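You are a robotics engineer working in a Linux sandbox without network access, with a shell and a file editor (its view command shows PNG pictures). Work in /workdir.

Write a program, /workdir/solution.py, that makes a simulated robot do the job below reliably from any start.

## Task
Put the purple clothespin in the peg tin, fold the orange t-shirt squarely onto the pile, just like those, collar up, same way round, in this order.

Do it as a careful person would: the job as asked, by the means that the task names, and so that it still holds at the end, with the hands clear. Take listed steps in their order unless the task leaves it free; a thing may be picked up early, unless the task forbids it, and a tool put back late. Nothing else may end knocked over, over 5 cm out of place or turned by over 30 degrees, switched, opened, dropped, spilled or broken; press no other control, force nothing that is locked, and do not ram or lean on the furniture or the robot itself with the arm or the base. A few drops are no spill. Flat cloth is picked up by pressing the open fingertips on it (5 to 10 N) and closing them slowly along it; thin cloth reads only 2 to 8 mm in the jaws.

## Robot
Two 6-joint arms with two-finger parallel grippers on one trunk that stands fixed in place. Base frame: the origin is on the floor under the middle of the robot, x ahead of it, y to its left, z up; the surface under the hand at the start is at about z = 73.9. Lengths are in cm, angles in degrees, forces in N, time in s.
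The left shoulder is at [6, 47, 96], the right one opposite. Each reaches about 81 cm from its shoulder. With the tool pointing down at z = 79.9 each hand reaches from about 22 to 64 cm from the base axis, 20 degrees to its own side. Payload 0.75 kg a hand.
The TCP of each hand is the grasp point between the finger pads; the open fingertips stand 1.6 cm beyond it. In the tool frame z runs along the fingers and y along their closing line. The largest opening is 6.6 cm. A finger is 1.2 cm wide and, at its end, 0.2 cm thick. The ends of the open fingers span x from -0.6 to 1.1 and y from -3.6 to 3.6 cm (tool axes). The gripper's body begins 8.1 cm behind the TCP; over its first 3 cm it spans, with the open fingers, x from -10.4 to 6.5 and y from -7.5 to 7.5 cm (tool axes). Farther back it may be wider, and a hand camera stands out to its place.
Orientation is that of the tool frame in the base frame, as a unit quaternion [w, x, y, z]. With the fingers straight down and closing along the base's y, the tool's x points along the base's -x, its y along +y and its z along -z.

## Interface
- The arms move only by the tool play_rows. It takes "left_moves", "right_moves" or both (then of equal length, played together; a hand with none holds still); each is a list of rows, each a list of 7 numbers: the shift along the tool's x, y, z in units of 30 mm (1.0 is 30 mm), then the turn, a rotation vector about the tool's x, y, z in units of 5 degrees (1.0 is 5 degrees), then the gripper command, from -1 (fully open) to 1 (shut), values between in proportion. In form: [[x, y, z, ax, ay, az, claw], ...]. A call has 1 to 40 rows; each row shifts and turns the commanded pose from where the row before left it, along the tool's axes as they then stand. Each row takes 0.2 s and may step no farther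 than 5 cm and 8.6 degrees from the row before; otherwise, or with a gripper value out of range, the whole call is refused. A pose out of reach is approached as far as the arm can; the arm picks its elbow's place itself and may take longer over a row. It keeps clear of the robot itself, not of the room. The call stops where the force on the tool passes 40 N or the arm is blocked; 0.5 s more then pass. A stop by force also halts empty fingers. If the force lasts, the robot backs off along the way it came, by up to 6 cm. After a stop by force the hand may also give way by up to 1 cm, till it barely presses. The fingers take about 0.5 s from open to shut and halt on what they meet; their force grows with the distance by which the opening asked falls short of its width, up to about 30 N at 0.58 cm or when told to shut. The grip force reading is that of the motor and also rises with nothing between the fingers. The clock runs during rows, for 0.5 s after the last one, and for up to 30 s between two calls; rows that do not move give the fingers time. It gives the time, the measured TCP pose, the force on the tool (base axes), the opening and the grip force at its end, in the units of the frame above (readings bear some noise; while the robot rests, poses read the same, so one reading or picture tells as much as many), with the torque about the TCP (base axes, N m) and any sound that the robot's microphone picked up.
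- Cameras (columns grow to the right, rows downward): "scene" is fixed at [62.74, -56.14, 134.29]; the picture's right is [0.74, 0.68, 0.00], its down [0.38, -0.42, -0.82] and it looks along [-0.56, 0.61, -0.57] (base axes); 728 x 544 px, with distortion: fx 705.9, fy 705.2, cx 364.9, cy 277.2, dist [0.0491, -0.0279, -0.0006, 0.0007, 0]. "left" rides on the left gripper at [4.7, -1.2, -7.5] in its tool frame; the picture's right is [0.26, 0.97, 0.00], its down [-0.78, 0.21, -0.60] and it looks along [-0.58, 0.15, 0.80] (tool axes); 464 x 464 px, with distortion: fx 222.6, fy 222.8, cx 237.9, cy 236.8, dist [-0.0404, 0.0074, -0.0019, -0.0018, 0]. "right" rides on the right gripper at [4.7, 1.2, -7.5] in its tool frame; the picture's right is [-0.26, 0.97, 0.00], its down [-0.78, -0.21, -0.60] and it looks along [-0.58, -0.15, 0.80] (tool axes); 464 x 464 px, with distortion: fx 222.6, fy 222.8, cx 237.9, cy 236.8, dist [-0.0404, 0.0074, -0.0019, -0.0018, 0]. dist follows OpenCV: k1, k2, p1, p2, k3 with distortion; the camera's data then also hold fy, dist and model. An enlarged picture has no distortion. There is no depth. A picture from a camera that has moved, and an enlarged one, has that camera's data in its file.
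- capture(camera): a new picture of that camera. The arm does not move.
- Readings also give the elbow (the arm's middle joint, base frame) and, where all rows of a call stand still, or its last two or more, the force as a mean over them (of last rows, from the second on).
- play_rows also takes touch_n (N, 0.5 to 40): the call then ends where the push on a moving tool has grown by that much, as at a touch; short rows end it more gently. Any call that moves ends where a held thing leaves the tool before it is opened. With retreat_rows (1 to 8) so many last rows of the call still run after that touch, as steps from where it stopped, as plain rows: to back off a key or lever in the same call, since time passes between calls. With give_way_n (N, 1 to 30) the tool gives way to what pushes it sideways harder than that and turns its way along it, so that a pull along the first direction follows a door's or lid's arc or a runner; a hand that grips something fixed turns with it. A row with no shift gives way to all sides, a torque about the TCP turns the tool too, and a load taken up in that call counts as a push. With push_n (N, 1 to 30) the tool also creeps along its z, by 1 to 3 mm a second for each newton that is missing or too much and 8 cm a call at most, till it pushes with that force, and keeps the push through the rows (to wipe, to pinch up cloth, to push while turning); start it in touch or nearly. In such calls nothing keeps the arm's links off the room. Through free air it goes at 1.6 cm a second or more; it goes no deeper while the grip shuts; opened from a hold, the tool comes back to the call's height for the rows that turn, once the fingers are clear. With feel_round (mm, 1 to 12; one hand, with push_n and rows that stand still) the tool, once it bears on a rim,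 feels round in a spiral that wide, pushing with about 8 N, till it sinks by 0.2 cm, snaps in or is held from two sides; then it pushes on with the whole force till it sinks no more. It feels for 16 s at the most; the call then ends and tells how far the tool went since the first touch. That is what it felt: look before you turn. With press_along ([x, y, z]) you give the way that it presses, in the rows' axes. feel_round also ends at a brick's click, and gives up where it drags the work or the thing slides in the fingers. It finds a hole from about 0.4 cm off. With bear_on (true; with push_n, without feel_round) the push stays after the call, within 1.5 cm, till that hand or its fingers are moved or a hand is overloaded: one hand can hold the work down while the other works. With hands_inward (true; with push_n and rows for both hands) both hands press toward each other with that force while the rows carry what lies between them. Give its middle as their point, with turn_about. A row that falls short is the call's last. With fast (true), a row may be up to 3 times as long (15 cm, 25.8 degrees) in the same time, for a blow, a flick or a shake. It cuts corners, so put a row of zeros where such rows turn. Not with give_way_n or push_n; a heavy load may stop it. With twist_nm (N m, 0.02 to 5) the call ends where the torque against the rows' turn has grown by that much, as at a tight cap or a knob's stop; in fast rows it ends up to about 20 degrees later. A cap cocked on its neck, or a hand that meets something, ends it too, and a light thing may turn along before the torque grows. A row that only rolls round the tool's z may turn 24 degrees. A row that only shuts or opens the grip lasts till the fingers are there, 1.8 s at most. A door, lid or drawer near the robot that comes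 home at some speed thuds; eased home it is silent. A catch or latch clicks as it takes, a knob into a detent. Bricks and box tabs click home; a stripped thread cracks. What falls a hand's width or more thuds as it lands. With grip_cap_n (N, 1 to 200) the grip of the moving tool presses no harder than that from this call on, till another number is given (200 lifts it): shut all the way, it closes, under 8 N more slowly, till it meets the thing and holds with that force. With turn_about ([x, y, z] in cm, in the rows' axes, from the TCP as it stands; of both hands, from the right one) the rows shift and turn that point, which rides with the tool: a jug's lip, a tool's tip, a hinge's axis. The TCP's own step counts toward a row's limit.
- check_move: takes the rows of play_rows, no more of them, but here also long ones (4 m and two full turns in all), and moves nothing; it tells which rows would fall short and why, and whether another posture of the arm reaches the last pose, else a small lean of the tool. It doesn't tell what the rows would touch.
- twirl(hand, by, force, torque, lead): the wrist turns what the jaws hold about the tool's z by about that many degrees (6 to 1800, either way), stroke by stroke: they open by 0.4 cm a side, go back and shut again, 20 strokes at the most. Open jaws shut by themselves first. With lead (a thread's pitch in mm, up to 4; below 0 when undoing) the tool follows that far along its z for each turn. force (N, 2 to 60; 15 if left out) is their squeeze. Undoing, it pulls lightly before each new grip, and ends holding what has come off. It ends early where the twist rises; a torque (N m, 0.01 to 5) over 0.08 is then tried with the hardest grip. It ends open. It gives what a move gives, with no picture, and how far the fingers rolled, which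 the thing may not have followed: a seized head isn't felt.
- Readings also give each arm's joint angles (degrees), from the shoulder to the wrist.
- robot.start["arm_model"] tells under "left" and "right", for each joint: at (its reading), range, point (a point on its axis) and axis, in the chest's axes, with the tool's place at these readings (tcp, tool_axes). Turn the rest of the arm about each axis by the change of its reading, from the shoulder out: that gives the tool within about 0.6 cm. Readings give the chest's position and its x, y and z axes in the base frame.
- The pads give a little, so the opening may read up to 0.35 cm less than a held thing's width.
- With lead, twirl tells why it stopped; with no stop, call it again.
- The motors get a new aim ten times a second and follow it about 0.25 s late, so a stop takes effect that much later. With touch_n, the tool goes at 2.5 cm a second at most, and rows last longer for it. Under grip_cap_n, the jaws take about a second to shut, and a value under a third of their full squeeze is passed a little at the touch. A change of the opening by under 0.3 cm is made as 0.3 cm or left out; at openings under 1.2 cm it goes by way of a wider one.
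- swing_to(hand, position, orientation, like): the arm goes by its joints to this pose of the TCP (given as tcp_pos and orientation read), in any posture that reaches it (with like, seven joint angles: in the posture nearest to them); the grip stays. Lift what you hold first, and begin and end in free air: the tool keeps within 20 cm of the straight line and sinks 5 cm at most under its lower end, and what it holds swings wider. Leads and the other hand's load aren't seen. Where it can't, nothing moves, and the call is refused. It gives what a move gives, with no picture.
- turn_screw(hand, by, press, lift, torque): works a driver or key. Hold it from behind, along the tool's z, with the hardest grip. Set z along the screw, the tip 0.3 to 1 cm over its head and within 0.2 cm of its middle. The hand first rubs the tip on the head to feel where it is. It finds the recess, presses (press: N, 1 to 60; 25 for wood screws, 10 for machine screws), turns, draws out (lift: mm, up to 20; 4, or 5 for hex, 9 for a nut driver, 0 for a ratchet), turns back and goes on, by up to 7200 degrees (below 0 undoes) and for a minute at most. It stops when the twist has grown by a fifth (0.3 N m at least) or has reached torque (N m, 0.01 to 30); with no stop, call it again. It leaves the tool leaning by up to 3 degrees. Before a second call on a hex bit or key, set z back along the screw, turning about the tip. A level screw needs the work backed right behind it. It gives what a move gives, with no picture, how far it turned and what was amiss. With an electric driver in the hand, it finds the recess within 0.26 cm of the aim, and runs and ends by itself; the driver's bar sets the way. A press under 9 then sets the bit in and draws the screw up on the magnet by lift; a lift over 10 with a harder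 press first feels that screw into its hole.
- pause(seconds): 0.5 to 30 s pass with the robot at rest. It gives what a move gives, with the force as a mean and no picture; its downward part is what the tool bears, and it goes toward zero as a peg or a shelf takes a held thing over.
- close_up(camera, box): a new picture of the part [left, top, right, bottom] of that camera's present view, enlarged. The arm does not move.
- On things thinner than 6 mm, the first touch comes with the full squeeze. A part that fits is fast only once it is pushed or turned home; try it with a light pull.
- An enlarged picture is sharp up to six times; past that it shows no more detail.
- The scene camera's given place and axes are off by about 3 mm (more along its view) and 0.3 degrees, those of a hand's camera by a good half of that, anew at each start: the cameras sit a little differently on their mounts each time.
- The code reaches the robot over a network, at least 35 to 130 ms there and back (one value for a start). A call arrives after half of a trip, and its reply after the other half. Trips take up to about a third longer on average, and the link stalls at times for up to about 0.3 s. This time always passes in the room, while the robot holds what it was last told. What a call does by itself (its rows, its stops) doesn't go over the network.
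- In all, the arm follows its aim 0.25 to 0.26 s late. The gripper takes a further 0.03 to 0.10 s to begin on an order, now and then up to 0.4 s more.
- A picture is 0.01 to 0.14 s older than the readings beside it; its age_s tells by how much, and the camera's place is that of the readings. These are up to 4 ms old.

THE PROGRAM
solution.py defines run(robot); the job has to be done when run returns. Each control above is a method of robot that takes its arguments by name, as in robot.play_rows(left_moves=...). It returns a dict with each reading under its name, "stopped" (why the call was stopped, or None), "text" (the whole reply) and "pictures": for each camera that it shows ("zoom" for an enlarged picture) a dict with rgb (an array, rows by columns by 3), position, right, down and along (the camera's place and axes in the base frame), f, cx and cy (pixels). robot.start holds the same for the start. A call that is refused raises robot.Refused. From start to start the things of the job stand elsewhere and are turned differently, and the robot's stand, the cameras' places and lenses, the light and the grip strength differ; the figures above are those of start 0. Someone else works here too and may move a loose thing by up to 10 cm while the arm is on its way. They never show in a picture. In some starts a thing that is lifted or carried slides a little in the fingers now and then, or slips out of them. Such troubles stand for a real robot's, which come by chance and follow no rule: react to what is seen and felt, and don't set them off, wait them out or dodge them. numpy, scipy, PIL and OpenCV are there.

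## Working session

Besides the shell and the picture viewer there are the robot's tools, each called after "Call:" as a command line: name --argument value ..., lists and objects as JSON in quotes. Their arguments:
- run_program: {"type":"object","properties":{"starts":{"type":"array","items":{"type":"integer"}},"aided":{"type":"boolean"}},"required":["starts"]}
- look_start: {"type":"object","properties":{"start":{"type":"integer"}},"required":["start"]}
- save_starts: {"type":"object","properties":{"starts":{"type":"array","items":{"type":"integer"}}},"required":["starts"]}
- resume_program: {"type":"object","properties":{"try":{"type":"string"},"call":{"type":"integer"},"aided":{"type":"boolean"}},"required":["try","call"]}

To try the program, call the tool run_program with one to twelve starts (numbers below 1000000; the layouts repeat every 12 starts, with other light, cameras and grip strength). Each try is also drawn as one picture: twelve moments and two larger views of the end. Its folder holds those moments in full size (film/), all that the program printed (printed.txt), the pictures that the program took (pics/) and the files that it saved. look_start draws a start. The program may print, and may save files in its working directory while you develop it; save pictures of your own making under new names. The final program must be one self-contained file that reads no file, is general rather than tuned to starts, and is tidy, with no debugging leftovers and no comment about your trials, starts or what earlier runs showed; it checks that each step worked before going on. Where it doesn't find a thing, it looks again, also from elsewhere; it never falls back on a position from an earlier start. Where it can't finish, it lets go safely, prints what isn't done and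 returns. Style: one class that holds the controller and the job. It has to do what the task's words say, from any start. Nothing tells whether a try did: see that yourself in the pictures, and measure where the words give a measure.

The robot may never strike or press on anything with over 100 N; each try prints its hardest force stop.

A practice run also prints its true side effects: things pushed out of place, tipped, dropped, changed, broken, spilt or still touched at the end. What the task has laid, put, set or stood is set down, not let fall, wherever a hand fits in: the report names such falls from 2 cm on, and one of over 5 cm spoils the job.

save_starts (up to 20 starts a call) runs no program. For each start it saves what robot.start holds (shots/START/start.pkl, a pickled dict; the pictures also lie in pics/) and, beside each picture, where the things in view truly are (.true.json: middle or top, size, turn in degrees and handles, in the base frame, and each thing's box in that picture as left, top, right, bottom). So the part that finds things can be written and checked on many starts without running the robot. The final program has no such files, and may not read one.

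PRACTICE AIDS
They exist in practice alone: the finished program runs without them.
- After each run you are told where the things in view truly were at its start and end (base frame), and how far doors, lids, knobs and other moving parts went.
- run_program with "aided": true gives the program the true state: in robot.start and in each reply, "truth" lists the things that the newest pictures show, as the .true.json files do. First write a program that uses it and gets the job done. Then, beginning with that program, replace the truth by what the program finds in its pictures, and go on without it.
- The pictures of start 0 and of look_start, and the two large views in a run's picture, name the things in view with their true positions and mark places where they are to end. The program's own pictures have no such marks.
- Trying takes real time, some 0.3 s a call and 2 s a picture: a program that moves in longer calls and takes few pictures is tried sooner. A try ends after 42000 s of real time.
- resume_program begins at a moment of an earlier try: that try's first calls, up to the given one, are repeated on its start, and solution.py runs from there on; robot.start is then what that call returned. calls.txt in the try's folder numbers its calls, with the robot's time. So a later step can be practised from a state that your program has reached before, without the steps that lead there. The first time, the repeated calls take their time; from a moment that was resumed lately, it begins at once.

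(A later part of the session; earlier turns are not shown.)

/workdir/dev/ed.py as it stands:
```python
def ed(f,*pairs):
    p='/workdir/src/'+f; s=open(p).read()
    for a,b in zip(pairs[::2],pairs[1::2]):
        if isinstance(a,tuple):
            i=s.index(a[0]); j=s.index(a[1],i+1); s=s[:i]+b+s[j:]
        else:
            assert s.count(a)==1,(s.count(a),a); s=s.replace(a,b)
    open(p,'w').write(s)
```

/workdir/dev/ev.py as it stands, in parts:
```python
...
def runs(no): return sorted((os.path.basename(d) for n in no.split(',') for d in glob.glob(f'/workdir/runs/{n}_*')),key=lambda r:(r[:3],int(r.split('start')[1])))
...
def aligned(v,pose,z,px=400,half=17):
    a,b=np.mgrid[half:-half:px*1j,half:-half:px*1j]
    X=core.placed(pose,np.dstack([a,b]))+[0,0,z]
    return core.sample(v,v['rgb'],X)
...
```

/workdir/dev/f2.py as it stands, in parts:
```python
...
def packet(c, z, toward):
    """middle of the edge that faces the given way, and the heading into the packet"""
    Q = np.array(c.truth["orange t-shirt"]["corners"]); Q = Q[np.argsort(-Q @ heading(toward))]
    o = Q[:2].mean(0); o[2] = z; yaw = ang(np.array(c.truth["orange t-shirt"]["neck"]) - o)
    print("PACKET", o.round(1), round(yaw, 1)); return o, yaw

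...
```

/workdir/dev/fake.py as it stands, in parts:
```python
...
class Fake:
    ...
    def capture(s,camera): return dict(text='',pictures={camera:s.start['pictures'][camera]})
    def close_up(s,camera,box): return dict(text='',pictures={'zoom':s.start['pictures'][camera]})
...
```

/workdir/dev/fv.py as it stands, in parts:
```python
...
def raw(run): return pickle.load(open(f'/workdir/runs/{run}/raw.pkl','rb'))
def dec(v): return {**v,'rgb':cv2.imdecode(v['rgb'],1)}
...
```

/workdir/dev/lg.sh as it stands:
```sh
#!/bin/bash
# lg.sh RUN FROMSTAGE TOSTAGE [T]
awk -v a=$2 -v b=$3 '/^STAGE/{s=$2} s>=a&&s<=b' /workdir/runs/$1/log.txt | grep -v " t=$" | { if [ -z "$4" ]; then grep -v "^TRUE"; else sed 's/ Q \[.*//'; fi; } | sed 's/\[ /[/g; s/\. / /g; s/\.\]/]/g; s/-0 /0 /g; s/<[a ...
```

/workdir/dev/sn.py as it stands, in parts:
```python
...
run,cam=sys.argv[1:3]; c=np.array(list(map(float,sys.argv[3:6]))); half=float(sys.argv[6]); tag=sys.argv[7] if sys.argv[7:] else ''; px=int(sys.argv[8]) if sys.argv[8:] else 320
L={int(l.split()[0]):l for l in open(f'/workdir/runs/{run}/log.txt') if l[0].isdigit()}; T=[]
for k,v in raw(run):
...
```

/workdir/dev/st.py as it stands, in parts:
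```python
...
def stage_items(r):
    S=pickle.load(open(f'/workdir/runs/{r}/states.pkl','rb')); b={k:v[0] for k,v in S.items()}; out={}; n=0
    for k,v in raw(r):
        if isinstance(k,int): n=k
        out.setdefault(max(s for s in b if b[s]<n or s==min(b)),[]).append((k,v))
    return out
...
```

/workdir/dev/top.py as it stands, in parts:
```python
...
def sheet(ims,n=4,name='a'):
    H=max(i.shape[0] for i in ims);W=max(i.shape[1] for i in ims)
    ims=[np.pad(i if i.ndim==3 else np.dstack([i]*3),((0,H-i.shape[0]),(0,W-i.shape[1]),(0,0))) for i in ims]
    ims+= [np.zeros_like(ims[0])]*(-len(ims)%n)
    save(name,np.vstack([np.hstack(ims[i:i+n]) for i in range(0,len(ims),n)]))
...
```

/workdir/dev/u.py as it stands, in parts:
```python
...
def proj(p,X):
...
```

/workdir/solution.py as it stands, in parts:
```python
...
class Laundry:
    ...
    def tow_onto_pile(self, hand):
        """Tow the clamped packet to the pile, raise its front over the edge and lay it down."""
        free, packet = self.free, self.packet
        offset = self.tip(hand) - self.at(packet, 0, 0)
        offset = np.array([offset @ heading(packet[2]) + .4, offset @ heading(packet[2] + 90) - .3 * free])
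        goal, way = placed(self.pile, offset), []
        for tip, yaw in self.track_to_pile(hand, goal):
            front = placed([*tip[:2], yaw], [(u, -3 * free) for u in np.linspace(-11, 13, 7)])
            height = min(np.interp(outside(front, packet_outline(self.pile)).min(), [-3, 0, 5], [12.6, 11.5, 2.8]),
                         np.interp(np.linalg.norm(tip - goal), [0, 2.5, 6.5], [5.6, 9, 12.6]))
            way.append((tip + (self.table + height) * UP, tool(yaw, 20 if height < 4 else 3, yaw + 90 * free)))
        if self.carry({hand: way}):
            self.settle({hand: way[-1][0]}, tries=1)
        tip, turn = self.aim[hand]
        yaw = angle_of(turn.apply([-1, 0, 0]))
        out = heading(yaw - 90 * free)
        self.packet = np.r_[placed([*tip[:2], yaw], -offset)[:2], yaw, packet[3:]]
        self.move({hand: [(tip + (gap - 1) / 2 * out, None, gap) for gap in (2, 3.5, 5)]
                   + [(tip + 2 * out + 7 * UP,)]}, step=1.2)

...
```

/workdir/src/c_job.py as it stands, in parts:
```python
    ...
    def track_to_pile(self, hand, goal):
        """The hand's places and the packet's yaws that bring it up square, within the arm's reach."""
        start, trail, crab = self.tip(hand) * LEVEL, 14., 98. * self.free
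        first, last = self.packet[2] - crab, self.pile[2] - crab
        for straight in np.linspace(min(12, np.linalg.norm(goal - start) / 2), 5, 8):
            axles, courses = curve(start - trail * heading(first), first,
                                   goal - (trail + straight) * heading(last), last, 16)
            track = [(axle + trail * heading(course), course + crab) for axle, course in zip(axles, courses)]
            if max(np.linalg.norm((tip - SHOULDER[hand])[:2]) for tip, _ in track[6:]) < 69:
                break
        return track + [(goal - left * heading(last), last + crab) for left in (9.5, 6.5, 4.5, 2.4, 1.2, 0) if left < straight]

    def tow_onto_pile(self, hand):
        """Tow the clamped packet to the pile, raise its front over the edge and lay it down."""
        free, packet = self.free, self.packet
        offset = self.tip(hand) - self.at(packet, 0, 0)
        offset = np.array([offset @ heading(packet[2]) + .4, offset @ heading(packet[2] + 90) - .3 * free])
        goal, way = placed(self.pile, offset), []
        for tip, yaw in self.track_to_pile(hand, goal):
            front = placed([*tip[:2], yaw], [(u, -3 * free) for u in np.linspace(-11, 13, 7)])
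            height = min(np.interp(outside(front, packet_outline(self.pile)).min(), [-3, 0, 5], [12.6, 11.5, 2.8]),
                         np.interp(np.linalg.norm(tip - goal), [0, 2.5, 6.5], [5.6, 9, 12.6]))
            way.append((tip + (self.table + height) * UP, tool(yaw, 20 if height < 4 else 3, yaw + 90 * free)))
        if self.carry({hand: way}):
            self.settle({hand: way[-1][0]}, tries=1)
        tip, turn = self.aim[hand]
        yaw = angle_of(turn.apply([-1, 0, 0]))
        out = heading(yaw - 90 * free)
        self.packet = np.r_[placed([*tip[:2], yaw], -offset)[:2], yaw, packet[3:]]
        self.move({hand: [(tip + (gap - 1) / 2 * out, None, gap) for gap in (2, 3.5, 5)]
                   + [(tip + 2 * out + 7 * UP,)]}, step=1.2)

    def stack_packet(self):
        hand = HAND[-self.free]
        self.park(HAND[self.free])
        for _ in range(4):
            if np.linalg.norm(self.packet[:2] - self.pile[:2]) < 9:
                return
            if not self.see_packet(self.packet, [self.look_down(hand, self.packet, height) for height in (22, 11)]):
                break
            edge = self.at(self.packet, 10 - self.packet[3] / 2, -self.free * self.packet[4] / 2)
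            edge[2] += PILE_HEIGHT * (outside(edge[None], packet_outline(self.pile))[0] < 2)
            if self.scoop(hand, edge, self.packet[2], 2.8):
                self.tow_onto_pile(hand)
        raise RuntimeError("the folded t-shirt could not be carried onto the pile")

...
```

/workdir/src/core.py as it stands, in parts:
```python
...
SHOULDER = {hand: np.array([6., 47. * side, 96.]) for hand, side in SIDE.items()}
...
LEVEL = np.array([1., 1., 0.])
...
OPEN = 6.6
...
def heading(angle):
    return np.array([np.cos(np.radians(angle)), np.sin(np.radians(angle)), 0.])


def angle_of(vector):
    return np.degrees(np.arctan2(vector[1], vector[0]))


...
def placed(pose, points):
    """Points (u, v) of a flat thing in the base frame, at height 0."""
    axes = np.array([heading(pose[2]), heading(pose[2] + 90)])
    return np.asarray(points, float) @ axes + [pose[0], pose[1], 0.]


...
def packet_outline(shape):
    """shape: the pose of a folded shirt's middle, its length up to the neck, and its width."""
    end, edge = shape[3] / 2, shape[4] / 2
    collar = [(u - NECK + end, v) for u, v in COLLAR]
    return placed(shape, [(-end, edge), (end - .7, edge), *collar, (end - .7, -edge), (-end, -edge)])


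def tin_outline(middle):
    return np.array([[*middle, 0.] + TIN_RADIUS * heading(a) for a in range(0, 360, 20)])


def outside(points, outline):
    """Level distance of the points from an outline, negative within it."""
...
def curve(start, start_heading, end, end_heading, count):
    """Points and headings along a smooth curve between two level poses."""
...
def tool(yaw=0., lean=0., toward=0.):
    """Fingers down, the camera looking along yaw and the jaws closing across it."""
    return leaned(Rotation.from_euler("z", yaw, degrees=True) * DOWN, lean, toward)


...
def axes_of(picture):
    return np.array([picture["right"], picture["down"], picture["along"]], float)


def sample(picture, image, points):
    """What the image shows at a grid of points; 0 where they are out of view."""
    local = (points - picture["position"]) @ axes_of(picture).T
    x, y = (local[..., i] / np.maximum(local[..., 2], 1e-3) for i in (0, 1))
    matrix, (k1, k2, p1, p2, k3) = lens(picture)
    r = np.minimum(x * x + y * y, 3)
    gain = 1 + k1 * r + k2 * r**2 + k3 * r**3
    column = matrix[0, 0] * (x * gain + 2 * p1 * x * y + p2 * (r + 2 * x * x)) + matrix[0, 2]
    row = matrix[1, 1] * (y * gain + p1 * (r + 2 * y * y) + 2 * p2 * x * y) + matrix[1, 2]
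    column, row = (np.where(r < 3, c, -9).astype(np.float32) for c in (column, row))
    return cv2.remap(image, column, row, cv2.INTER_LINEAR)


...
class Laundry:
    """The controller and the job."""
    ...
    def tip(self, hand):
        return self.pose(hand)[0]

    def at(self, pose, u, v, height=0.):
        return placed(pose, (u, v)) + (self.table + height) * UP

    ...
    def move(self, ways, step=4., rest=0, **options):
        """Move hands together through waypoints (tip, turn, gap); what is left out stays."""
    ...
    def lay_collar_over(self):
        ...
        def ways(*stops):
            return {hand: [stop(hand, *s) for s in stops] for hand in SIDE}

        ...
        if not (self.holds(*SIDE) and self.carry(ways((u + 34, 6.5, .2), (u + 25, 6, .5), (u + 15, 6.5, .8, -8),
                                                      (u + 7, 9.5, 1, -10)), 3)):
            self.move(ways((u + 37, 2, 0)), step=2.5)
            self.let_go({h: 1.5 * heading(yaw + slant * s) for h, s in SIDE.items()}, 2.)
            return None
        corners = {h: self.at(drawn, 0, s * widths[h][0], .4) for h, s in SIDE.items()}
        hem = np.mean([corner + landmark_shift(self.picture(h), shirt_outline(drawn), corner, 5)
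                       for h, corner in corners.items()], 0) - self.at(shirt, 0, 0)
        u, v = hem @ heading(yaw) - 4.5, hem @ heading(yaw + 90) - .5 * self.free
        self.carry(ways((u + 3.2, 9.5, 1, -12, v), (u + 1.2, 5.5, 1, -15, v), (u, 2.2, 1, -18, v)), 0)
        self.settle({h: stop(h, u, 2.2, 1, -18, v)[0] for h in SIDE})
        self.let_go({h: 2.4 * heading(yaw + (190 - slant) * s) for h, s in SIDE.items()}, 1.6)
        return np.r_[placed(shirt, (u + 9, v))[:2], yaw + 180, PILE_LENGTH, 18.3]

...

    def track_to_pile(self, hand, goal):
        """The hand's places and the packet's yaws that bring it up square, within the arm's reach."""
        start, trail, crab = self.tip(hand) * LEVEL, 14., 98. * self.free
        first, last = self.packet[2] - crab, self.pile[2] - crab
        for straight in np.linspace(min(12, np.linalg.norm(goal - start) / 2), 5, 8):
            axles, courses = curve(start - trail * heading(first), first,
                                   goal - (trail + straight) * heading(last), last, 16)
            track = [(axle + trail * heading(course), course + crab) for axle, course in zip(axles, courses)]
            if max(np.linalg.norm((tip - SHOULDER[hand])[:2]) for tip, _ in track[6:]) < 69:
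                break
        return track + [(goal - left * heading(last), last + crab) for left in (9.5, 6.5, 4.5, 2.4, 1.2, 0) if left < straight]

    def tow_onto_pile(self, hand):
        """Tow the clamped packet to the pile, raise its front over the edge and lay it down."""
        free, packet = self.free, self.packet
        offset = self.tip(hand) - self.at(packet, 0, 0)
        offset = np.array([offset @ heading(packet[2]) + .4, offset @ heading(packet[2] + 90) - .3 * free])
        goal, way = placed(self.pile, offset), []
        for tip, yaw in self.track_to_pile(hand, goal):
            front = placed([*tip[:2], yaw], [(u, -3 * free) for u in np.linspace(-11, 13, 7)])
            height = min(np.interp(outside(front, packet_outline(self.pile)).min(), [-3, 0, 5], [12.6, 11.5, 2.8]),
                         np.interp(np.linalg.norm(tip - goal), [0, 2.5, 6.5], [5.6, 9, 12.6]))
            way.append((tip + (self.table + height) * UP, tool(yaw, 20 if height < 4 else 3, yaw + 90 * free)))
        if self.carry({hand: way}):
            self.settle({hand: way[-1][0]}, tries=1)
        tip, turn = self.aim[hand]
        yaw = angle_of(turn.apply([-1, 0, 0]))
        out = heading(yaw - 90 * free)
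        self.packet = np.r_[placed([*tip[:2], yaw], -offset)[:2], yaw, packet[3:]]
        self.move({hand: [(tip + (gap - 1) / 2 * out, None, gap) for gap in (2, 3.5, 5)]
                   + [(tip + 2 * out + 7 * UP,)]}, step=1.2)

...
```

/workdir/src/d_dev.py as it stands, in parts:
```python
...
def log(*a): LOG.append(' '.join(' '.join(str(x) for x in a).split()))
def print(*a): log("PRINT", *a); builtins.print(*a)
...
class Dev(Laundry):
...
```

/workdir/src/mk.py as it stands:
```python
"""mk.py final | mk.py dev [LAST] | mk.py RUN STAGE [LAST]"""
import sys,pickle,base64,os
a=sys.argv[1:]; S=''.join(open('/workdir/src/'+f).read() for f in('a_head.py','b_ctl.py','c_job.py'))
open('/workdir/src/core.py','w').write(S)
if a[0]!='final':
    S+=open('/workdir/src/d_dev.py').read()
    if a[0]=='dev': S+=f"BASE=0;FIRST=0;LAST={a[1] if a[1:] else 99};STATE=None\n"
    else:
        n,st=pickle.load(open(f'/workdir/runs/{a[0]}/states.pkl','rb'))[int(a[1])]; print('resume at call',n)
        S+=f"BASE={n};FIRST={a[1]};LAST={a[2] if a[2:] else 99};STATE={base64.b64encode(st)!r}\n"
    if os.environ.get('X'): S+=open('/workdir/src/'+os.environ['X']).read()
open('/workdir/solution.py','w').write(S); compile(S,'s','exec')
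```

Call:
resume_program --try "035_start116" --call 163 --aided true

```text
start 116: the program ran to its end; ended at 249 s after 39 calls; force stops 0; side effects: none; picture: runs/036_start116/film.png
truly, at the start (base frame, cm): purple clothespin middle [28.4, 46.8, 75.2], turned -62.0 degrees; peg tin top [30.3, -25.0, 75.1], turned 168.0 degrees; orange t-shirt middle [50.4, 11.2, 74.9], its own corners (two of the hem, then the upper outer ends) [[29.0, -7.8, 74.9], [25.6, 25.3, 74.9], [59.2, 37.4, 75.0], [64.3, -12.8, 75.0]], the middle of its top edge [70.5, 13.2, 74.9], 100% lying open; peg tin middle [30.3, -25.0, 76.7], turned -102.0 degrees; clothespin jaw middle [27.7, 46.4, 75.2], turned to -0.0 degrees (shut 0.0, open 14.0)
truly, at the end (base frame, cm): purple clothespin middle [29.8, -24.6, 75.4], turned 1.0 degrees; peg tin top [30.3, -25.0, 75.1], turned 168.0 degrees; orange t-shirt middle [54.2, -35.9, 80.3], its own corners (two of the hem, then the upper outer ends) [[61.3, -33.5, 80.2], [60.1, -36.1, 80.3], [60.2, -31.5, 79.9], [59.7, -41.4, 81.8]], the middle of its top edge [64.9, -35.1, 79.1], 25% lying open; folded child t-shirt middle [55.0, -36.7, 77.8], turned -98.0 degrees; folded child t-shirt middle [54.9, -36.9, 75.7], turned -100.0 degrees; peg tin middle [30.3, -25.0, 76.7], turned -102.0 degrees; clothespin jaw middle [30.0, -24.6, 76.2], turned to -0.0 degrees (shut 0.0, open 14.0); rag carton middle [66.6, -62.3, 80.7], turned -84.0 degrees; mending carton middle [64.1, 65.7, 80.7], turned -94.0 degrees
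truly, parts that move: clothespin jaw turns from 0 (shut) to 14 (open) degrees: -0 at the start, -0 to -0 on the way, -0 at the end
```

```bash
cd /workdir/dev; cat > tw.py <<'E'
"""tw.py RUN [tag]: scene crops round the right tip + right camera pictures"""
from ev import *
run=sys.argv[1]; tag=sys.argv[2] if sys.argv[2:] else 'carry'
L={int(l.split()[0]):l for l in open(f'/workdir/runs/{run}/log.txt') if l[0].isdigit()}; A=[];B=[];px=266
for k,v in raw(run):
    if not isinstance(k,int): continue
    if 'right_tcp_pos' in v: c=np.array(v['right_tcp_pos'])+[0,4,-4]
    if 'pic' in v and re.search(tag,L[k]):
        p=dec(v['pic']); i=p['rgb']
        if ' right ' in L[k]: i=cv2.resize(i,(px,px),interpolation=cv2.INTER_AREA); B.append(i)
        else:
            q=proj(p,c); r=15*p['f']/np.linalg.norm(c-p['position']); s=px/2/r
            i=cv2.warpAffine(i,np.array([[s,0,px/2-s*q[0]],[0,s,px/2-s*q[1]]]),(px,px),flags=cv2.INTER_CUBIC); A.append(i)
        cv2.putText(i,str(k),(3,14),0,.5,(0,0,255))
sheet(A[-6:]+B[-6:],min(6,len(A)))
E
python3 tw.py 036_start116; ./lg.sh 036_start116 5 5 | tail -12 | cut -c1-110
```

```text
171 press t=215.1 | r [43.1 3.5 77.2] d=[-0.3 0.2 -0.1] l=40 F=[-3 -4 4] g=5.97/0
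172 scoop t=217.1 | r [43 8.2 77.1] d=[0.3 -0.3 0.3] l=40 F=[-4 -4 2] g=5.97/0
173 scoop t=219.2 | r [42.3 7.9 75.9] d=[-0.6 1.2 0.7] l=41 F=[2 5 4] g=1.03/19
174 carry t=222.4 | r [56.5 -2.8 77.6] d=[-0.6 0.5 -0.1] l=31 F=[0 0 0] g=0.95/18
177 carry t=224.7 | r [62.6 -11.6 76.9] d=[-1 1 -0.8] l=31 F=[-2 1 1] g=0.95/17
180 carry t=227.0 | r [62.8 -20.6 85.1] d=[-0.7 0.6 -1.8] l=10 F=[-1 0 -1] g=0.92/17
183 carry t=229.0 | r [55.3 -28 87.2] d=[-0.6 0.5 -0.2] l=4 F=[5 2 -1] g=0.89/16
186 carry t=230.3 | r [54.1 -33.2 87.6] d=[-0.3 0.6 0.2] l=4 F=[4 1 -1] g=0.89/17
189 carry t=231.9 | r [53 -37.2 84 ] d=[-0.5 0.6 0.3] l=4 F=[4 0 0] g=0.89/16
192 carry t=233.1 | r [52.7 -39.3 81.9] d=[-0.1 0.8 1.5] l=4 F=[1 0 0] g=0.89/17
195 settle t=234.3 | r [52.9 -39.8 80.7] d=[0 1 0.3] l=4 F=[0 0 3] g=0.89/17
196 tow_onto_pile t=236.7 | r [51.8 -42.1 85.8] d=[-0.9 0.7 -1.6] l=5 F=[0 1 -2] g=4.97/0
```

View /workdir/pics/a.png

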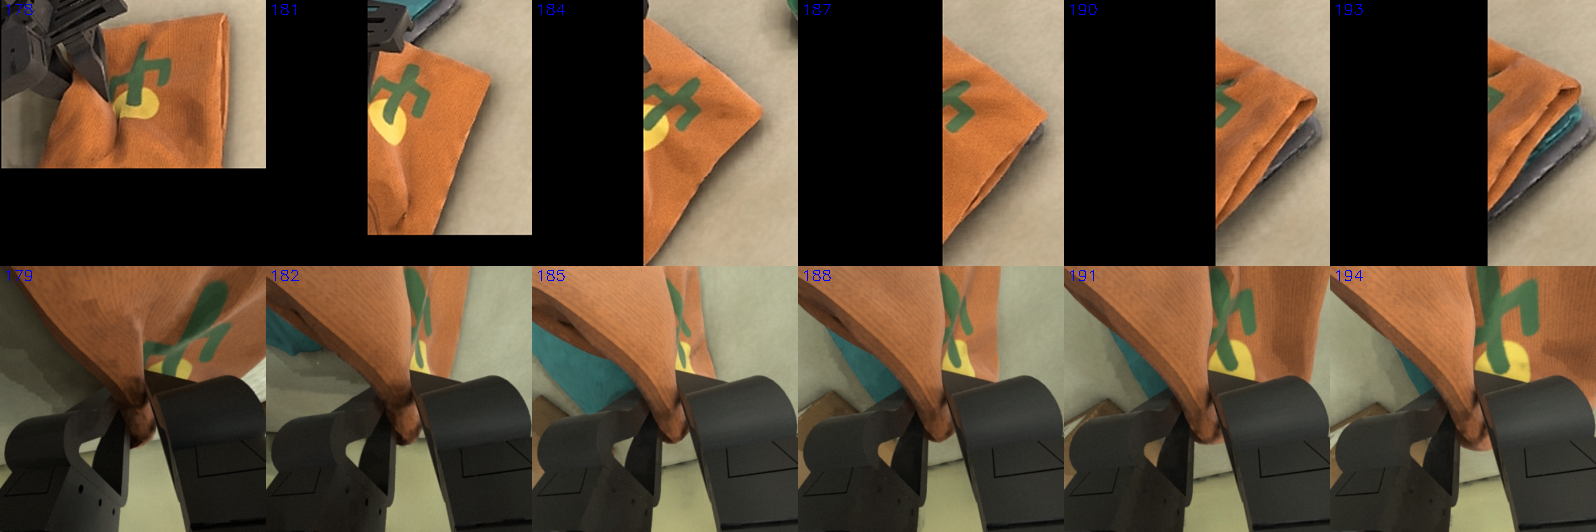

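```bash
cd /workdir; cat > src/x_snap.py <<'E'
def zoom(s, c, name, half=14):
    p = s.robot.r.capture(camera="left")["pictures"]["left"]; l = axes_of(p) @ (c - p["position"])
    x, y, r = p["cx"] + p["f"] * l[0] / l[2], p["cy"] + p["f"] * l[1] / l[2], p["f"] * half / l[2]
    z = s.robot.r.close_up(camera="left", box=[int(np.clip(q, 0, 463)) for q in (x - r, y - .75 * r, x + r, y + .75 * r)])["pictures"]["zoom"]
    cv2.imwrite(f"z{name}.png", z["rgb"][..., ::-1])
def watch(s): s.move({"left": [(np.array([63, 2, s.table + 11]), tool(-80, 45, -70), OPEN)]})
def carry(s, ways, committed=None):
    (h, way), = ways.items(); n = len(way); cuts = [0, 13, n - 6, n - 4, n - 2, n]
    for a, b in zip(cuts, cuts[1:]):
        s.move({h: way[a:b]}, step=2.5)
        if a == 0: watch(s)
        zoom(s, s.tip(h) * LEVEL + [3, 5, s.table + 6], f"{b:02}")
    return True
Dev.carry = carry
def smooth_pile(s):
    zoom(s, s.at(s.pile, 2, 0, 6), "50"); Laundry.smooth_pile(s); zoom(s, s.at(s.pile, 2, 0, 6), "51")
Dev.smooth_pile = smooth_pile
E
cat > dev/zs.py <<'E'
from ev import *
T=[]
for r in runs(sys.argv[1]):
    for f in sorted(glob.glob(f'/workdir/runs/{r}/z*.png')):
        i=cv2.resize(cv2.imread(f)[...,::-1].copy(),(400,300),interpolation=cv2.INTER_AREA); cv2.putText(i,r[:3]+f[-7:-4],(3,14),0,.5,(0,0,255)); T.append(i)
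    F=[f for k,f in raw(r) if k=='fit']; im=aligned(dec(F[-1]['views'][-1]),F[-1]['guess'],np.mean(F[-1]['args'][1]),400,20); T.append(im[50:350])
sheet(T,4)
E
X=x_snap.py python3 src/mk.py 035_start116 5
```

```text
resume at call 163
```

Call:
resume_program --try "035_start116" --call 163

```text
start 116: the program ran to its end; ended at 250 s after 38 calls; force stops 0; side effects: none; picture: runs/037_start116/film.png
truly, at the start (base frame, cm): purple clothespin middle [28.4, 46.8, 75.2], turned -62.0 degrees; peg tin top [30.3, -25.0, 75.1], turned 168.0 degrees; orange t-shirt middle [50.4, 11.2, 74.9], its own corners (two of the hem, then the upper outer ends) [[29.0, -7.8, 74.9], [25.6, 25.3, 74.9], [59.2, 37.4, 75.0], [64.3, -12.8, 75.0]], the middle of its top edge [70.5, 13.2, 74.9], 100% lying open; peg tin middle [30.3, -25.0, 76.7], turned -102.0 degrees; clothespin jaw middle [27.7, 46.4, 75.2], turned to -0.0 degrees (shut 0.0, open 14.0)
truly, at the end (base frame, cm): purple clothespin middle [29.8, -24.6, 75.4], turned 1.0 degrees; peg tin top [30.3, -25.0, 75.1], turned 168.0 degrees; orange t-shirt middle [54.2, -35.7, 80.3], its own corners (two of the hem, then the upper outer ends) [[61.4, -33.1, 80.1], [60.0, -35.9, 80.3], [60.2, -31.3, 79.9], [59.7, -41.2, 81.8]], the middle of its top edge [65.4, -35.1, 79.2], 26% lying open; folded child t-shirt middle [55.0, -36.7, 77.8], turned -98.0 degrees; folded child t-shirt middle [54.9, -36.9, 75.7], turned -100.0 degrees; peg tin middle [30.3, -25.0, 76.7], turned -102.0 degrees; clothespin jaw middle [30.0, -24.6, 76.2], turned to -0.0 degrees (shut 0.0, open 14.0); rag carton middle [66.6, -62.3, 80.7], turned -84.0 degrees
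truly, parts that move: clothespin jaw turns from 0 (shut) to 14 (open) degrees: -0 at the start, -0 to -0 on the way, -0 at the end
```

```bash
cd /workdir/dev; python3 zs.py 037
```

```text
(no output)
```

View /workdir/pics/a.png

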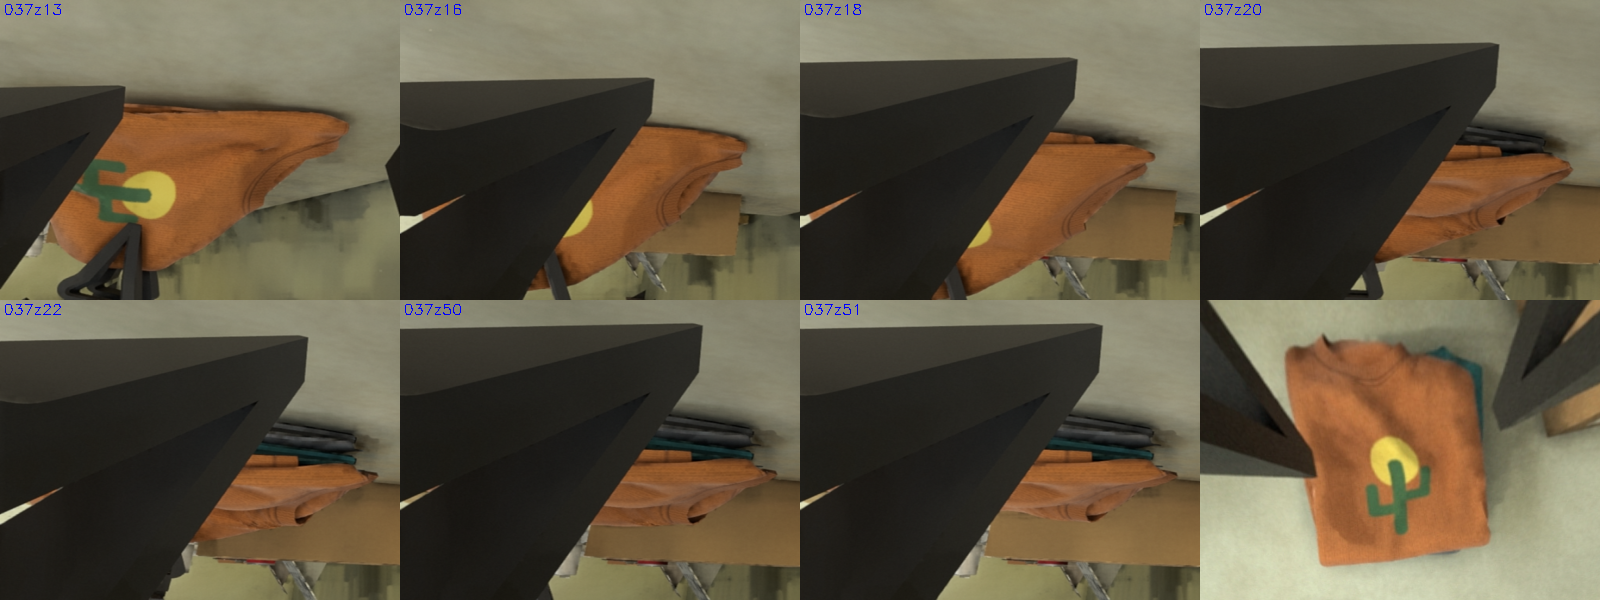

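```bash
cd /workdir; sed -i 's/tool(-80, 45, -70)/tool(-108, 45, -85)/; s/\[63, 2, s.table + 11\]/[64, 2, s.table + 11]/' src/x_snap.py; sed -i 's/cv2.imread(f)\[...,::-1\]/cv2.imread(f)[::-1,::-1,::-1]/' dev/zs.py
cd dev; python3 - <<'E'
from ed import ed
ed('c_job.py','10 - self.packet[3] / 2, -self.free','self.packet[3] / 2 - 8.7, -self.free','14., 98. * self.free','14., 84. * self.free')
E
cd ..; X=x_snap.py python3 src/mk.py 035_start116 5
```

```text
resume at call 163
```

Call:
resume_program --try "035_start116" --call 163 --aided true

```text
start 116: the program ran to its end; ended at 251 s after 38 calls; force stops 0; side effects: none; picture: runs/038_start116/film.png
truly, at the start (base frame, cm): purple clothespin middle [28.4, 46.8, 75.2], turned -62.0 degrees; peg tin top [30.3, -25.0, 75.1], turned 168.0 degrees; orange t-shirt middle [50.4, 11.2, 74.9], its own corners (two of the hem, then the upper outer ends) [[29.0, -7.8, 74.9], [25.6, 25.3, 74.9], [59.2, 37.4, 75.0], [64.3, -12.8, 75.0]], the middle of its top edge [70.5, 13.2, 74.9], 100% lying open; peg tin middle [30.3, -25.0, 76.7], turned -102.0 degrees; clothespin jaw middle [27.7, 46.4, 75.2], turned to -0.0 degrees (shut 0.0, open 14.0)
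truly, at the end (base frame, cm): purple clothespin middle [29.8, -24.6, 75.4], turned 1.0 degrees; peg tin top [30.3, -25.0, 75.1], turned 168.0 degrees; orange t-shirt middle [55.0, -36.3, 80.2], its own corners (two of the hem, then the upper outer ends) [[62.3, -34.2, 80.2], [60.6, -36.7, 79.8], [61.0, -32.6, 79.9], [59.9, -42.6, 81.6]], the middle of its top edge [66.1, -36.9, 79.1], 26% lying open; folded child t-shirt middle [55.0, -36.7, 77.8], turned -98.0 degrees; folded child t-shirt middle [54.9, -36.9, 75.7], turned -100.0 degrees; peg tin middle [30.3, -25.0, 76.7], turned -102.0 degrees; clothespin jaw middle [30.0, -24.6, 76.2], turned to -0.0 degrees (shut 0.0, open 14.0); rag carton middle [66.6, -62.3, 80.7], turned -84.0 degrees
truly, parts that move: clothespin jaw turns from 0 (shut) to 14 (open) degrees: -0 at the start, -0 to -0 on the way, -0 at the end
```

```bash
cd /workdir/dev; python3 ev.py 038; python3 zs.py 038; grep "FIT\|scoop" ../runs/038*/log.txt | cut -c1-150
```

```text
start116 mid [-0.1  0.4  1.3] neck [11.   1.3] top 3.8 Q [-10.   -8.1] [ 9.6 -6.9] [10.7  9.8] [-10.9   8.3]
FIT shirt [43.3 11.6 8. 22.1 17.1] cov 0.64 out 0.00 guess [43.6 12. 9.4]
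169 scoop<stack_packet t=212.1 | r [46.5 3.8 79.3] d=[0.1 0. 0.7] l=41 F=[ 0 -1 1] g=5.97/0
170 press<scoop t=213.7 | r [46.4 3.7 77.6] d=[-0. -0.1 -1.5] l=41 F=[-2 -1 2] g=5.97/0
171 press<scoop t=214.8 | r [46.4 3.7 77.2] d=[-0.1 -0. 0. ] l=41 F=[-2 -6 6] g=5.97/0
172 scoop<stack_packet t=216.8 | r [46.4 8.4 77.1] d=[ 0.7 -0.6 0.3] l=41 F=[-4 -7 4] g=5.97/1
173 scoop<stack_packet t=218.9 | r [45.6 8.3 75.9] d=[-0.6 1.2 0.7] l=42 F=[1 3 5] g=1.08/19
FIT shirt [ 54.5 -36. -4.3 20.3 17.4] cov 0.95 out 0.00 guess [ 54.4 -36.4 -6.7]
```

View /workdir/pics/a.png

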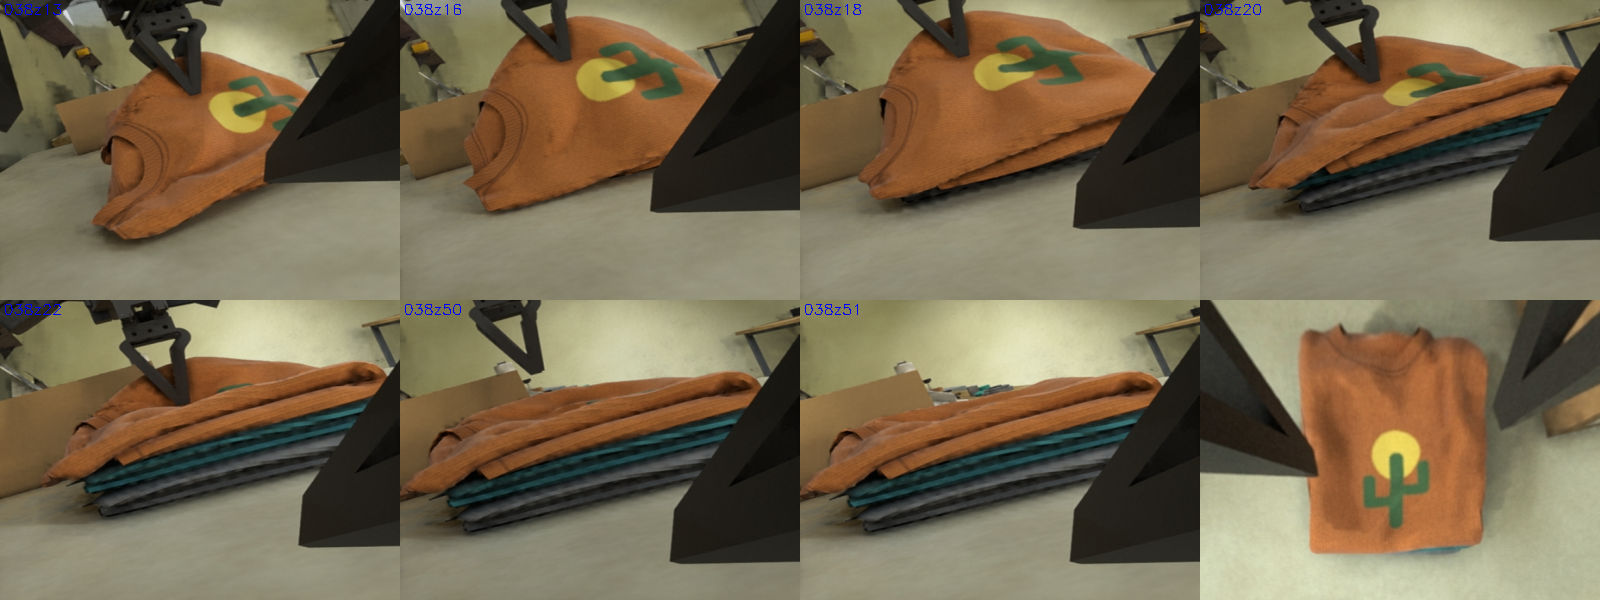

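```bash
cd /workdir/dev; python3 - <<'E'
from ed import ed
ed('c_job.py','offset @ heading(packet[2]) + .4','offset @ heading(packet[2]) - .4','14., 84. * self.free','14., 98. * self.free')
E
cd ..; python3 src/mk.py 035_start116 5
```

```text
resume at call 163
```

Call:
resume_program --try "035_start116" --call 163 --aided true

```text
start 116: the program ran to its end; ended at 245 s after 21 calls; force stops 0; side effects: none; picture: runs/039_start116/film.png
truly, at the start (base frame, cm): purple clothespin middle [28.4, 46.8, 75.2], turned -62.0 degrees; peg tin top [30.3, -25.0, 75.1], turned 168.0 degrees; orange t-shirt middle [50.4, 11.2, 74.9], its own corners (two of the hem, then the upper outer ends) [[29.0, -7.8, 74.9], [25.6, 25.3, 74.9], [59.2, 37.4, 75.0], [64.3, -12.8, 75.0]], the middle of its top edge [70.5, 13.2, 74.9], 100% lying open; peg tin middle [30.3, -25.0, 76.7], turned -102.0 degrees; clothespin jaw middle [27.7, 46.4, 75.2], turned to -0.0 degrees (shut 0.0, open 14.0)
truly, at the end (base frame, cm): purple clothespin middle [29.8, -24.6, 75.4], turned 1.0 degrees; peg tin top [30.3, -25.0, 75.1], turned 168.0 degrees; orange t-shirt middle [54.3, -36.1, 80.2], its own corners (two of the hem, then the upper outer ends) [[60.6, -35.3, 80.1], [59.9, -36.7, 79.8], [60.3, -32.4, 79.9], [59.3, -42.6, 81.4]], the middle of its top edge [65.7, -36.8, 79.3], 26% lying open; folded child t-shirt middle [55.0, -36.7, 77.8], turned -98.0 degrees; folded child t-shirt middle [54.9, -36.9, 75.7], turned -100.0 degrees; peg tin middle [30.3, -25.0, 76.7], turned -102.0 degrees; clothespin jaw middle [30.0, -24.6, 76.2], turned to -0.0 degrees (shut 0.0, open 14.0); rag carton middle [66.6, -62.3, 80.7], turned -84.0 degrees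; mending carton middle [64.1, 65.7, 80.7], turned -94.0 degrees
truly, parts that move: clothespin jaw turns from 0 (shut) to 14 (open) degrees: -0 at the start, -0 to -0 on the way, -0 at the end
```

```bash
cd /workdir; sed -i 's/tool(yaw, 20 if height < 4 else 3, yaw + 90 \* free)/tool(yaw + 15, 20 if height < 4 else 3, yaw + 90 * free)/' solution.py
```

```text
(no output)
```

Call:
resume_program --try "035_start116" --call 163 --aided true

```text
start 116: the program ran to its end; ended at 244 s after 20 calls; force stops 0; side effects: none; picture: runs/040_start116/film.png
truly, at the start (base frame, cm): purple clothespin middle [28.4, 46.8, 75.2], turned -62.0 degrees; peg tin top [30.3, -25.0, 75.1], turned 168.0 degrees; orange t-shirt middle [50.4, 11.2, 74.9], its own corners (two of the hem, then the upper outer ends) [[29.0, -7.8, 74.9], [25.6, 25.3, 74.9], [59.2, 37.4, 75.0], [64.3, -12.8, 75.0]], the middle of its top edge [70.5, 13.2, 74.9], 100% lying open; peg tin middle [30.3, -25.0, 76.7], turned -102.0 degrees; clothespin jaw middle [27.7, 46.4, 75.2], turned to -0.0 degrees (shut 0.0, open 14.0)
truly, at the end (base frame, cm): purple clothespin middle [29.8, -24.6, 75.4], turned 1.0 degrees; peg tin top [30.3, -25.0, 75.1], turned 168.0 degrees; orange t-shirt middle [54.0, -36.2, 80.2], its own corners (two of the hem, then the upper outer ends) [[60.2, -34.9, 80.1], [59.6, -36.3, 79.8], [59.5, -32.0, 79.8], [59.2, -41.9, 81.5]], the middle of its top edge [65.3, -35.7, 79.3], 26% lying open; folded child t-shirt middle [55.0, -36.7, 77.8], turned -98.0 degrees; folded child t-shirt middle [54.9, -36.9, 75.7], turned -100.0 degrees; peg tin middle [30.3, -25.0, 76.7], turned -102.0 degrees; clothespin jaw middle [30.0, -24.6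, 76.2], turned to -0.0 degrees (shut 0.0, open 14.0); rag carton middle [66.6, -62.3, 80.7], turned -84.0 degrees; mending carton middle [64.1, 65.7, 80.7], turned -94.0 degrees
truly, parts that move: clothespin jaw turns from 0 (shut) to 14 (open) degrees: -0 at the start, -0 to -0 on the way, -0 at the end
```

```bash
cd /workdir/dev; python3 ev.py 037,038,039,040; for r in 039 040; do grep "FIT" ../runs/$r*/log.txt | tail -1; done
```

```text
start116 mid [-0.1  0.4  1.3] neck [11.   1.3] top 3.8 Q [-10.   -8.1] [ 9.6 -6.9] [10.7  9.8] [-10.9   8.3]
start116 mid [-0.8  0.5  1.3] neck [10.6  1.4] top 3.6 Q [-10.7  -7.8] [ 9.  -5.8] [10.2  9.9] [-11.3   8.6]
start116 mid [-1.1  0.4  1.3] neck [10.1  2.4] top 3.8 Q [-10.1  -8.9] [ 8.3 -5.6] [ 8.6 11. ] [-12.1   7.4]
FIT shirt [ 54. -36. -5.2 20.4 17.4] cov 0.96 out 0.00 guess [ 54.4 -36.4 -6.7]
FIT shirt [ 53.8 -36.1 0.4 20.3 17.2] cov 0.93 out 0.00 guess [ 54.4 -36.4 -6.7]
```

View /workdir/pics/a.png

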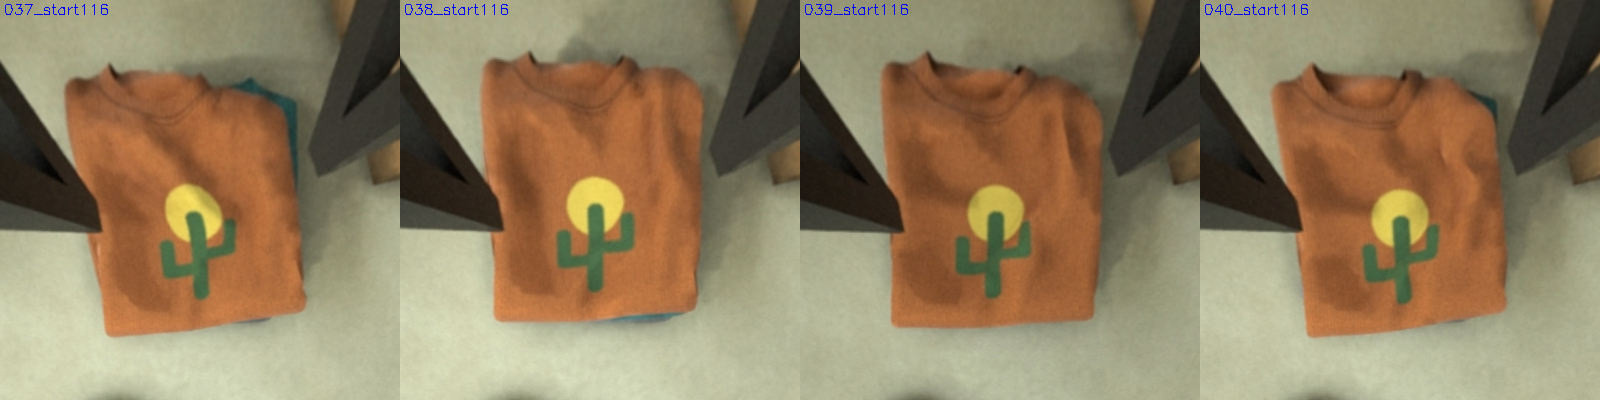

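```bash
cd /workdir/dev; python3 - <<'E'
from ed import ed
ed('c_job.py',
('    def track_to_pile','    def tow_onto_pile'),
'''    def track_to_pile(self, hand, goal):
        """The hand's places and the packet's yaws that bring it up square, in reach and clear of the tin."""
        start, trail = self.tip(hand) * LEVEL, 14.

        def track(crab, straight):
            first, last = self.packet[2] - crab, self.pile[2] - crab
            axles, courses = curve(start - trail * heading(first), first,
                                   goal - (trail + straight) * heading(last), last, 16)
            return ([(axle + trail * heading(course), course + crab) for axle, course in zip(axles, courses)]
                    + [(goal - left * heading(last), last + crab) for left in (9.5, 6.5, 4.5, 2.4, 1.2, 0) if left < straight])

        def cost(choice):
            stops = track(*choice)
            reach = max(np.linalg.norm((tip - SHOULDER[hand])[:2]) for tip, _ in stops[6:])
            corners = np.array([placed([*tip[:2], yaw], (-14, v * self.free)) for tip, yaw in stops for v in (-3, 14)])
            room = outside(corners, tin_outline(self.tin[:2])).min()
            return max(reach - 68, 0) + max(2.5 - room, 0) + .05 * abs(choice[0]) - .2 * choice[1]

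        longest = min(12, np.linalg.norm(goal - start) / 2)
        return track(*min(((crab * self.free, share * longest) for crab in range(86, 103, 4)
                           for share in (1, .8, .6)), key=cost))

''',
'self.packet[3] / 2 - 8.7','self.packet[3] / 2 - 7.6',
'np.linspace(-11, 13, 7)','np.linspace(-14, 10, 7)',
'offset @ heading(packet[2]) - .4, offset @ heading(packet[2] + 90) - .3 * free','offset @ heading(packet[2]) - .3, offset @ heading(packet[2] + 90) - .6 * free',
'hem @ heading(yaw) - 4.5','hem @ heading(yaw) - 3.8')
E
cat > x16.py <<'E'
from st import *
from core import *
class J(Laundry):
    def __init__(s): pass
    def tip(s,h): return s.t
for r in runs(sys.argv[1]):
    I=stage_items(r); F=[f for k,f in raw(r) if k=='fit']
    pile=[f for f in F if f['thing']=='pile'][-1]['res'][0]; p0=[v for k,v in I[4] if k=='fit'][-1]['res'][0]; tin=[f for f in F if f['thing']=='tin'][-1]['res'][0]
    j=J(); j.free=1; j.packet=p0; j.pile=pile; j.tin=tin; j.t=placed(p0,(3,-5.)); tr_=j.track_to_pile('right',placed(pile,(3,-5.)))
    T=np.array([t for t,_ in tr_]); c=np.array([y for _,y in tr_]); d=np.linalg.norm(T[:,:2]-[6,-47],axis=1)
    cl=min(outside(np.r_[tin,0][None],packet_outline([*placed([*t[:2],q],(-3,5))[:2],q,21.5,18]))[0]-5.2 for t,q in zip(T,c))
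    print(r,p0[:3],pile[:3],'crab %.0f straight %.0f xmax %.0f reach %.0f tinclear %.1f'%(pile[2]-angle_of(T[-1]-T[-2]),np.linalg.norm(T[15]-T[-1]),T[:,0].max(),d.max(),cl),c[[0,3,7,11,13,14,15]].round())
E
cd ..; python3 src/mk.py 035_start116 5; cd dev; python3 x16.py 026
```

```text
resume at call 163
026_start0 [35.3  2.3  6.1] [ 47.6 -40.5  19.9] crab 98 straight 12 xmax 52 reach 54 tinclear 2.7 [10. 20. 26. 26. 24. 22. 20.]
026_start1 [43.6  9.2 16.8] [ 49.4 -50.7 -20.7] crab 86 straight 12 xmax 61 reach 66 tinclear 5.5 [ 19.  23.  19.   5.  -6. -13. -21.]
026_start2 [42.4 13.3 13.6] [ 55.3 -50.8 -31.6] crab 86 straight 10 xmax 71 reach 68 tinclear 6.9 [ 20.  30.  29.  11.  -8. -20. -32.]
026_start3 [41.9  9.4 11.1] [ 55.6 -37.   17.4] crab 90 straight 12 xmax 60 reach 64 tinclear 3.8 [12. 13. 15. 16. 17. 17. 17.]
026_start4 [37.2  2.3 10.8] [ 48.7 -44.6  17.6] crab 102 straight 12 xmax 53 reach 56 tinclear 2.6 [16. 27. 33. 30. 25. 22. 18.]
026_start5 [42.4 12.7 15.4] [ 56.4 -28.2   5.3] crab 86 straight 12 xmax 60 reach 68 tinclear 5.5 [19. 25. 26. 20. 14. 10.  5.]
026_start6 [36.   6.1  8.1] [ 52.4 -40.9  25.6] crab 86 straight 12 xmax 57 reach 57 tinclear 2.1 [ 6.  3.  3. 11. 18. 21. 26.]
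026_start7 [40.5  5.6  3.8] [ 48.  -42.4  -1.4] crab 86 straight 12 xmax 51 reach 60 tinclear 6.3 [ 6. 10. 12.  8.  4.  1. -1.]
026_start8 [44.  11.3  5.6] [ 54.7 -36.4  -6.5] crab 86 straight 12 xmax 61 reach 67 tinclear 9.2 [11. 21. 24. 15.  6. -0. -7.]
026_start9 [42.2  7.5  5.1] [ 53.6 -43.8  -9.2] crab 86 straight 12 xmax 61 reach 63 tinclear 6.8 [11. 22. 25. 15.  5. -2. -9.]
026_start10 [43.7  7.3  3.8] [ 57.5 -43.1  11. ] crab 86 straight 12 xmax 61 reach 63 tinclear 6.5 [ 5.  8. 11. 12. 12. 11. 11.]
026_start11 [42.8  8.6  7.4] [ 53.6 -55.3   3.7] crab 86 straight 12 xmax 57 reach 63 tinclear 2.5 [7. 8. 7. 6. 5. 4. 4.]
```

Call:
resume_program --try "035_start116" --call 163 --aided true

```text
start 116: the program ran to its end; ended at 244 s after 20 calls; force stops 0; side effects: none; picture: runs/041_start116/film.png
truly, at the start (base frame, cm): purple clothespin middle [28.4, 46.8, 75.2], turned -62.0 degrees; peg tin top [30.3, -25.0, 75.1], turned 168.0 degrees; orange t-shirt middle [50.4, 11.2, 74.9], its own corners (two of the hem, then the upper outer ends) [[29.0, -7.8, 74.9], [25.6, 25.3, 74.9], [59.2, 37.4, 75.0], [64.3, -12.8, 75.0]], the middle of its top edge [70.5, 13.2, 74.9], 100% lying open; peg tin middle [30.3, -25.0, 76.7], turned -102.0 degrees; clothespin jaw middle [27.7, 46.4, 75.2], turned to -0.0 degrees (shut 0.0, open 14.0)
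truly, at the end (base frame, cm): purple clothespin middle [29.8, -24.6, 75.4], turned 1.0 degrees; peg tin top [30.3, -25.0, 75.1], turned 168.0 degrees; orange t-shirt middle [54.4, -36.3, 80.2], its own corners (two of the hem, then the upper outer ends) [[60.6, -35.5, 80.1], [60.0, -36.6, 79.8], [60.4, -32.5, 79.9], [59.6, -42.7, 81.3]], the middle of its top edge [65.6, -36.9, 79.2], 26% lying open; folded child t-shirt middle [55.0, -36.7, 77.8], turned -98.0 degrees; folded child t-shirt middle [54.9, -36.9, 75.7], turned -100.0 degrees; peg tin middle [30.3, -25.0, 76.7], turned -102.0 degrees; clothespin jaw middle [30.0, -24.6, 76.2], turned to -0.0 degrees (shut 0.0, open 14.0); rag carton middle [66.6, -62.3, 80.7], turned -84.0 degrees; mending carton middle [64.1, 65.7, 80.7], turned -94.0 degrees
truly, parts that move: clothespin jaw turns from 0 (shut) to 14 (open) degrees: -0 at the start, -0 to -0 on the way, -0 at the end
```

```bash
cd /workdir/dev; python3 ev.py 038,041; grep "FIT\|scoop" ../runs/041*/log.txt | tail -2
```

```text
start116 mid [-0.1  0.4  1.3] neck [11.   1.3] top 3.8 Q [-10.   -8.1] [ 9.6 -6.9] [10.7  9.8] [-10.9   8.3]
start116 mid [-0.6  0.3  1.3] neck [10.5  1.3] top 3.5 Q [-10.1  -8.1] [ 8.6 -6.8] [10.   9.9] [-11.5   8.3]
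173 scoop<stack_packet t=218.9 | r [46.8 8.4 76.1] d=[-0.5 1.1 1. ] l=43 F=[1 3 7] g=0.97/20
FIT shirt [ 54.1 -36.1 -4.4 20.3 17.2] cov 0.97 out 0.00 guess [ 54.4 -36.4 -6.7]
```

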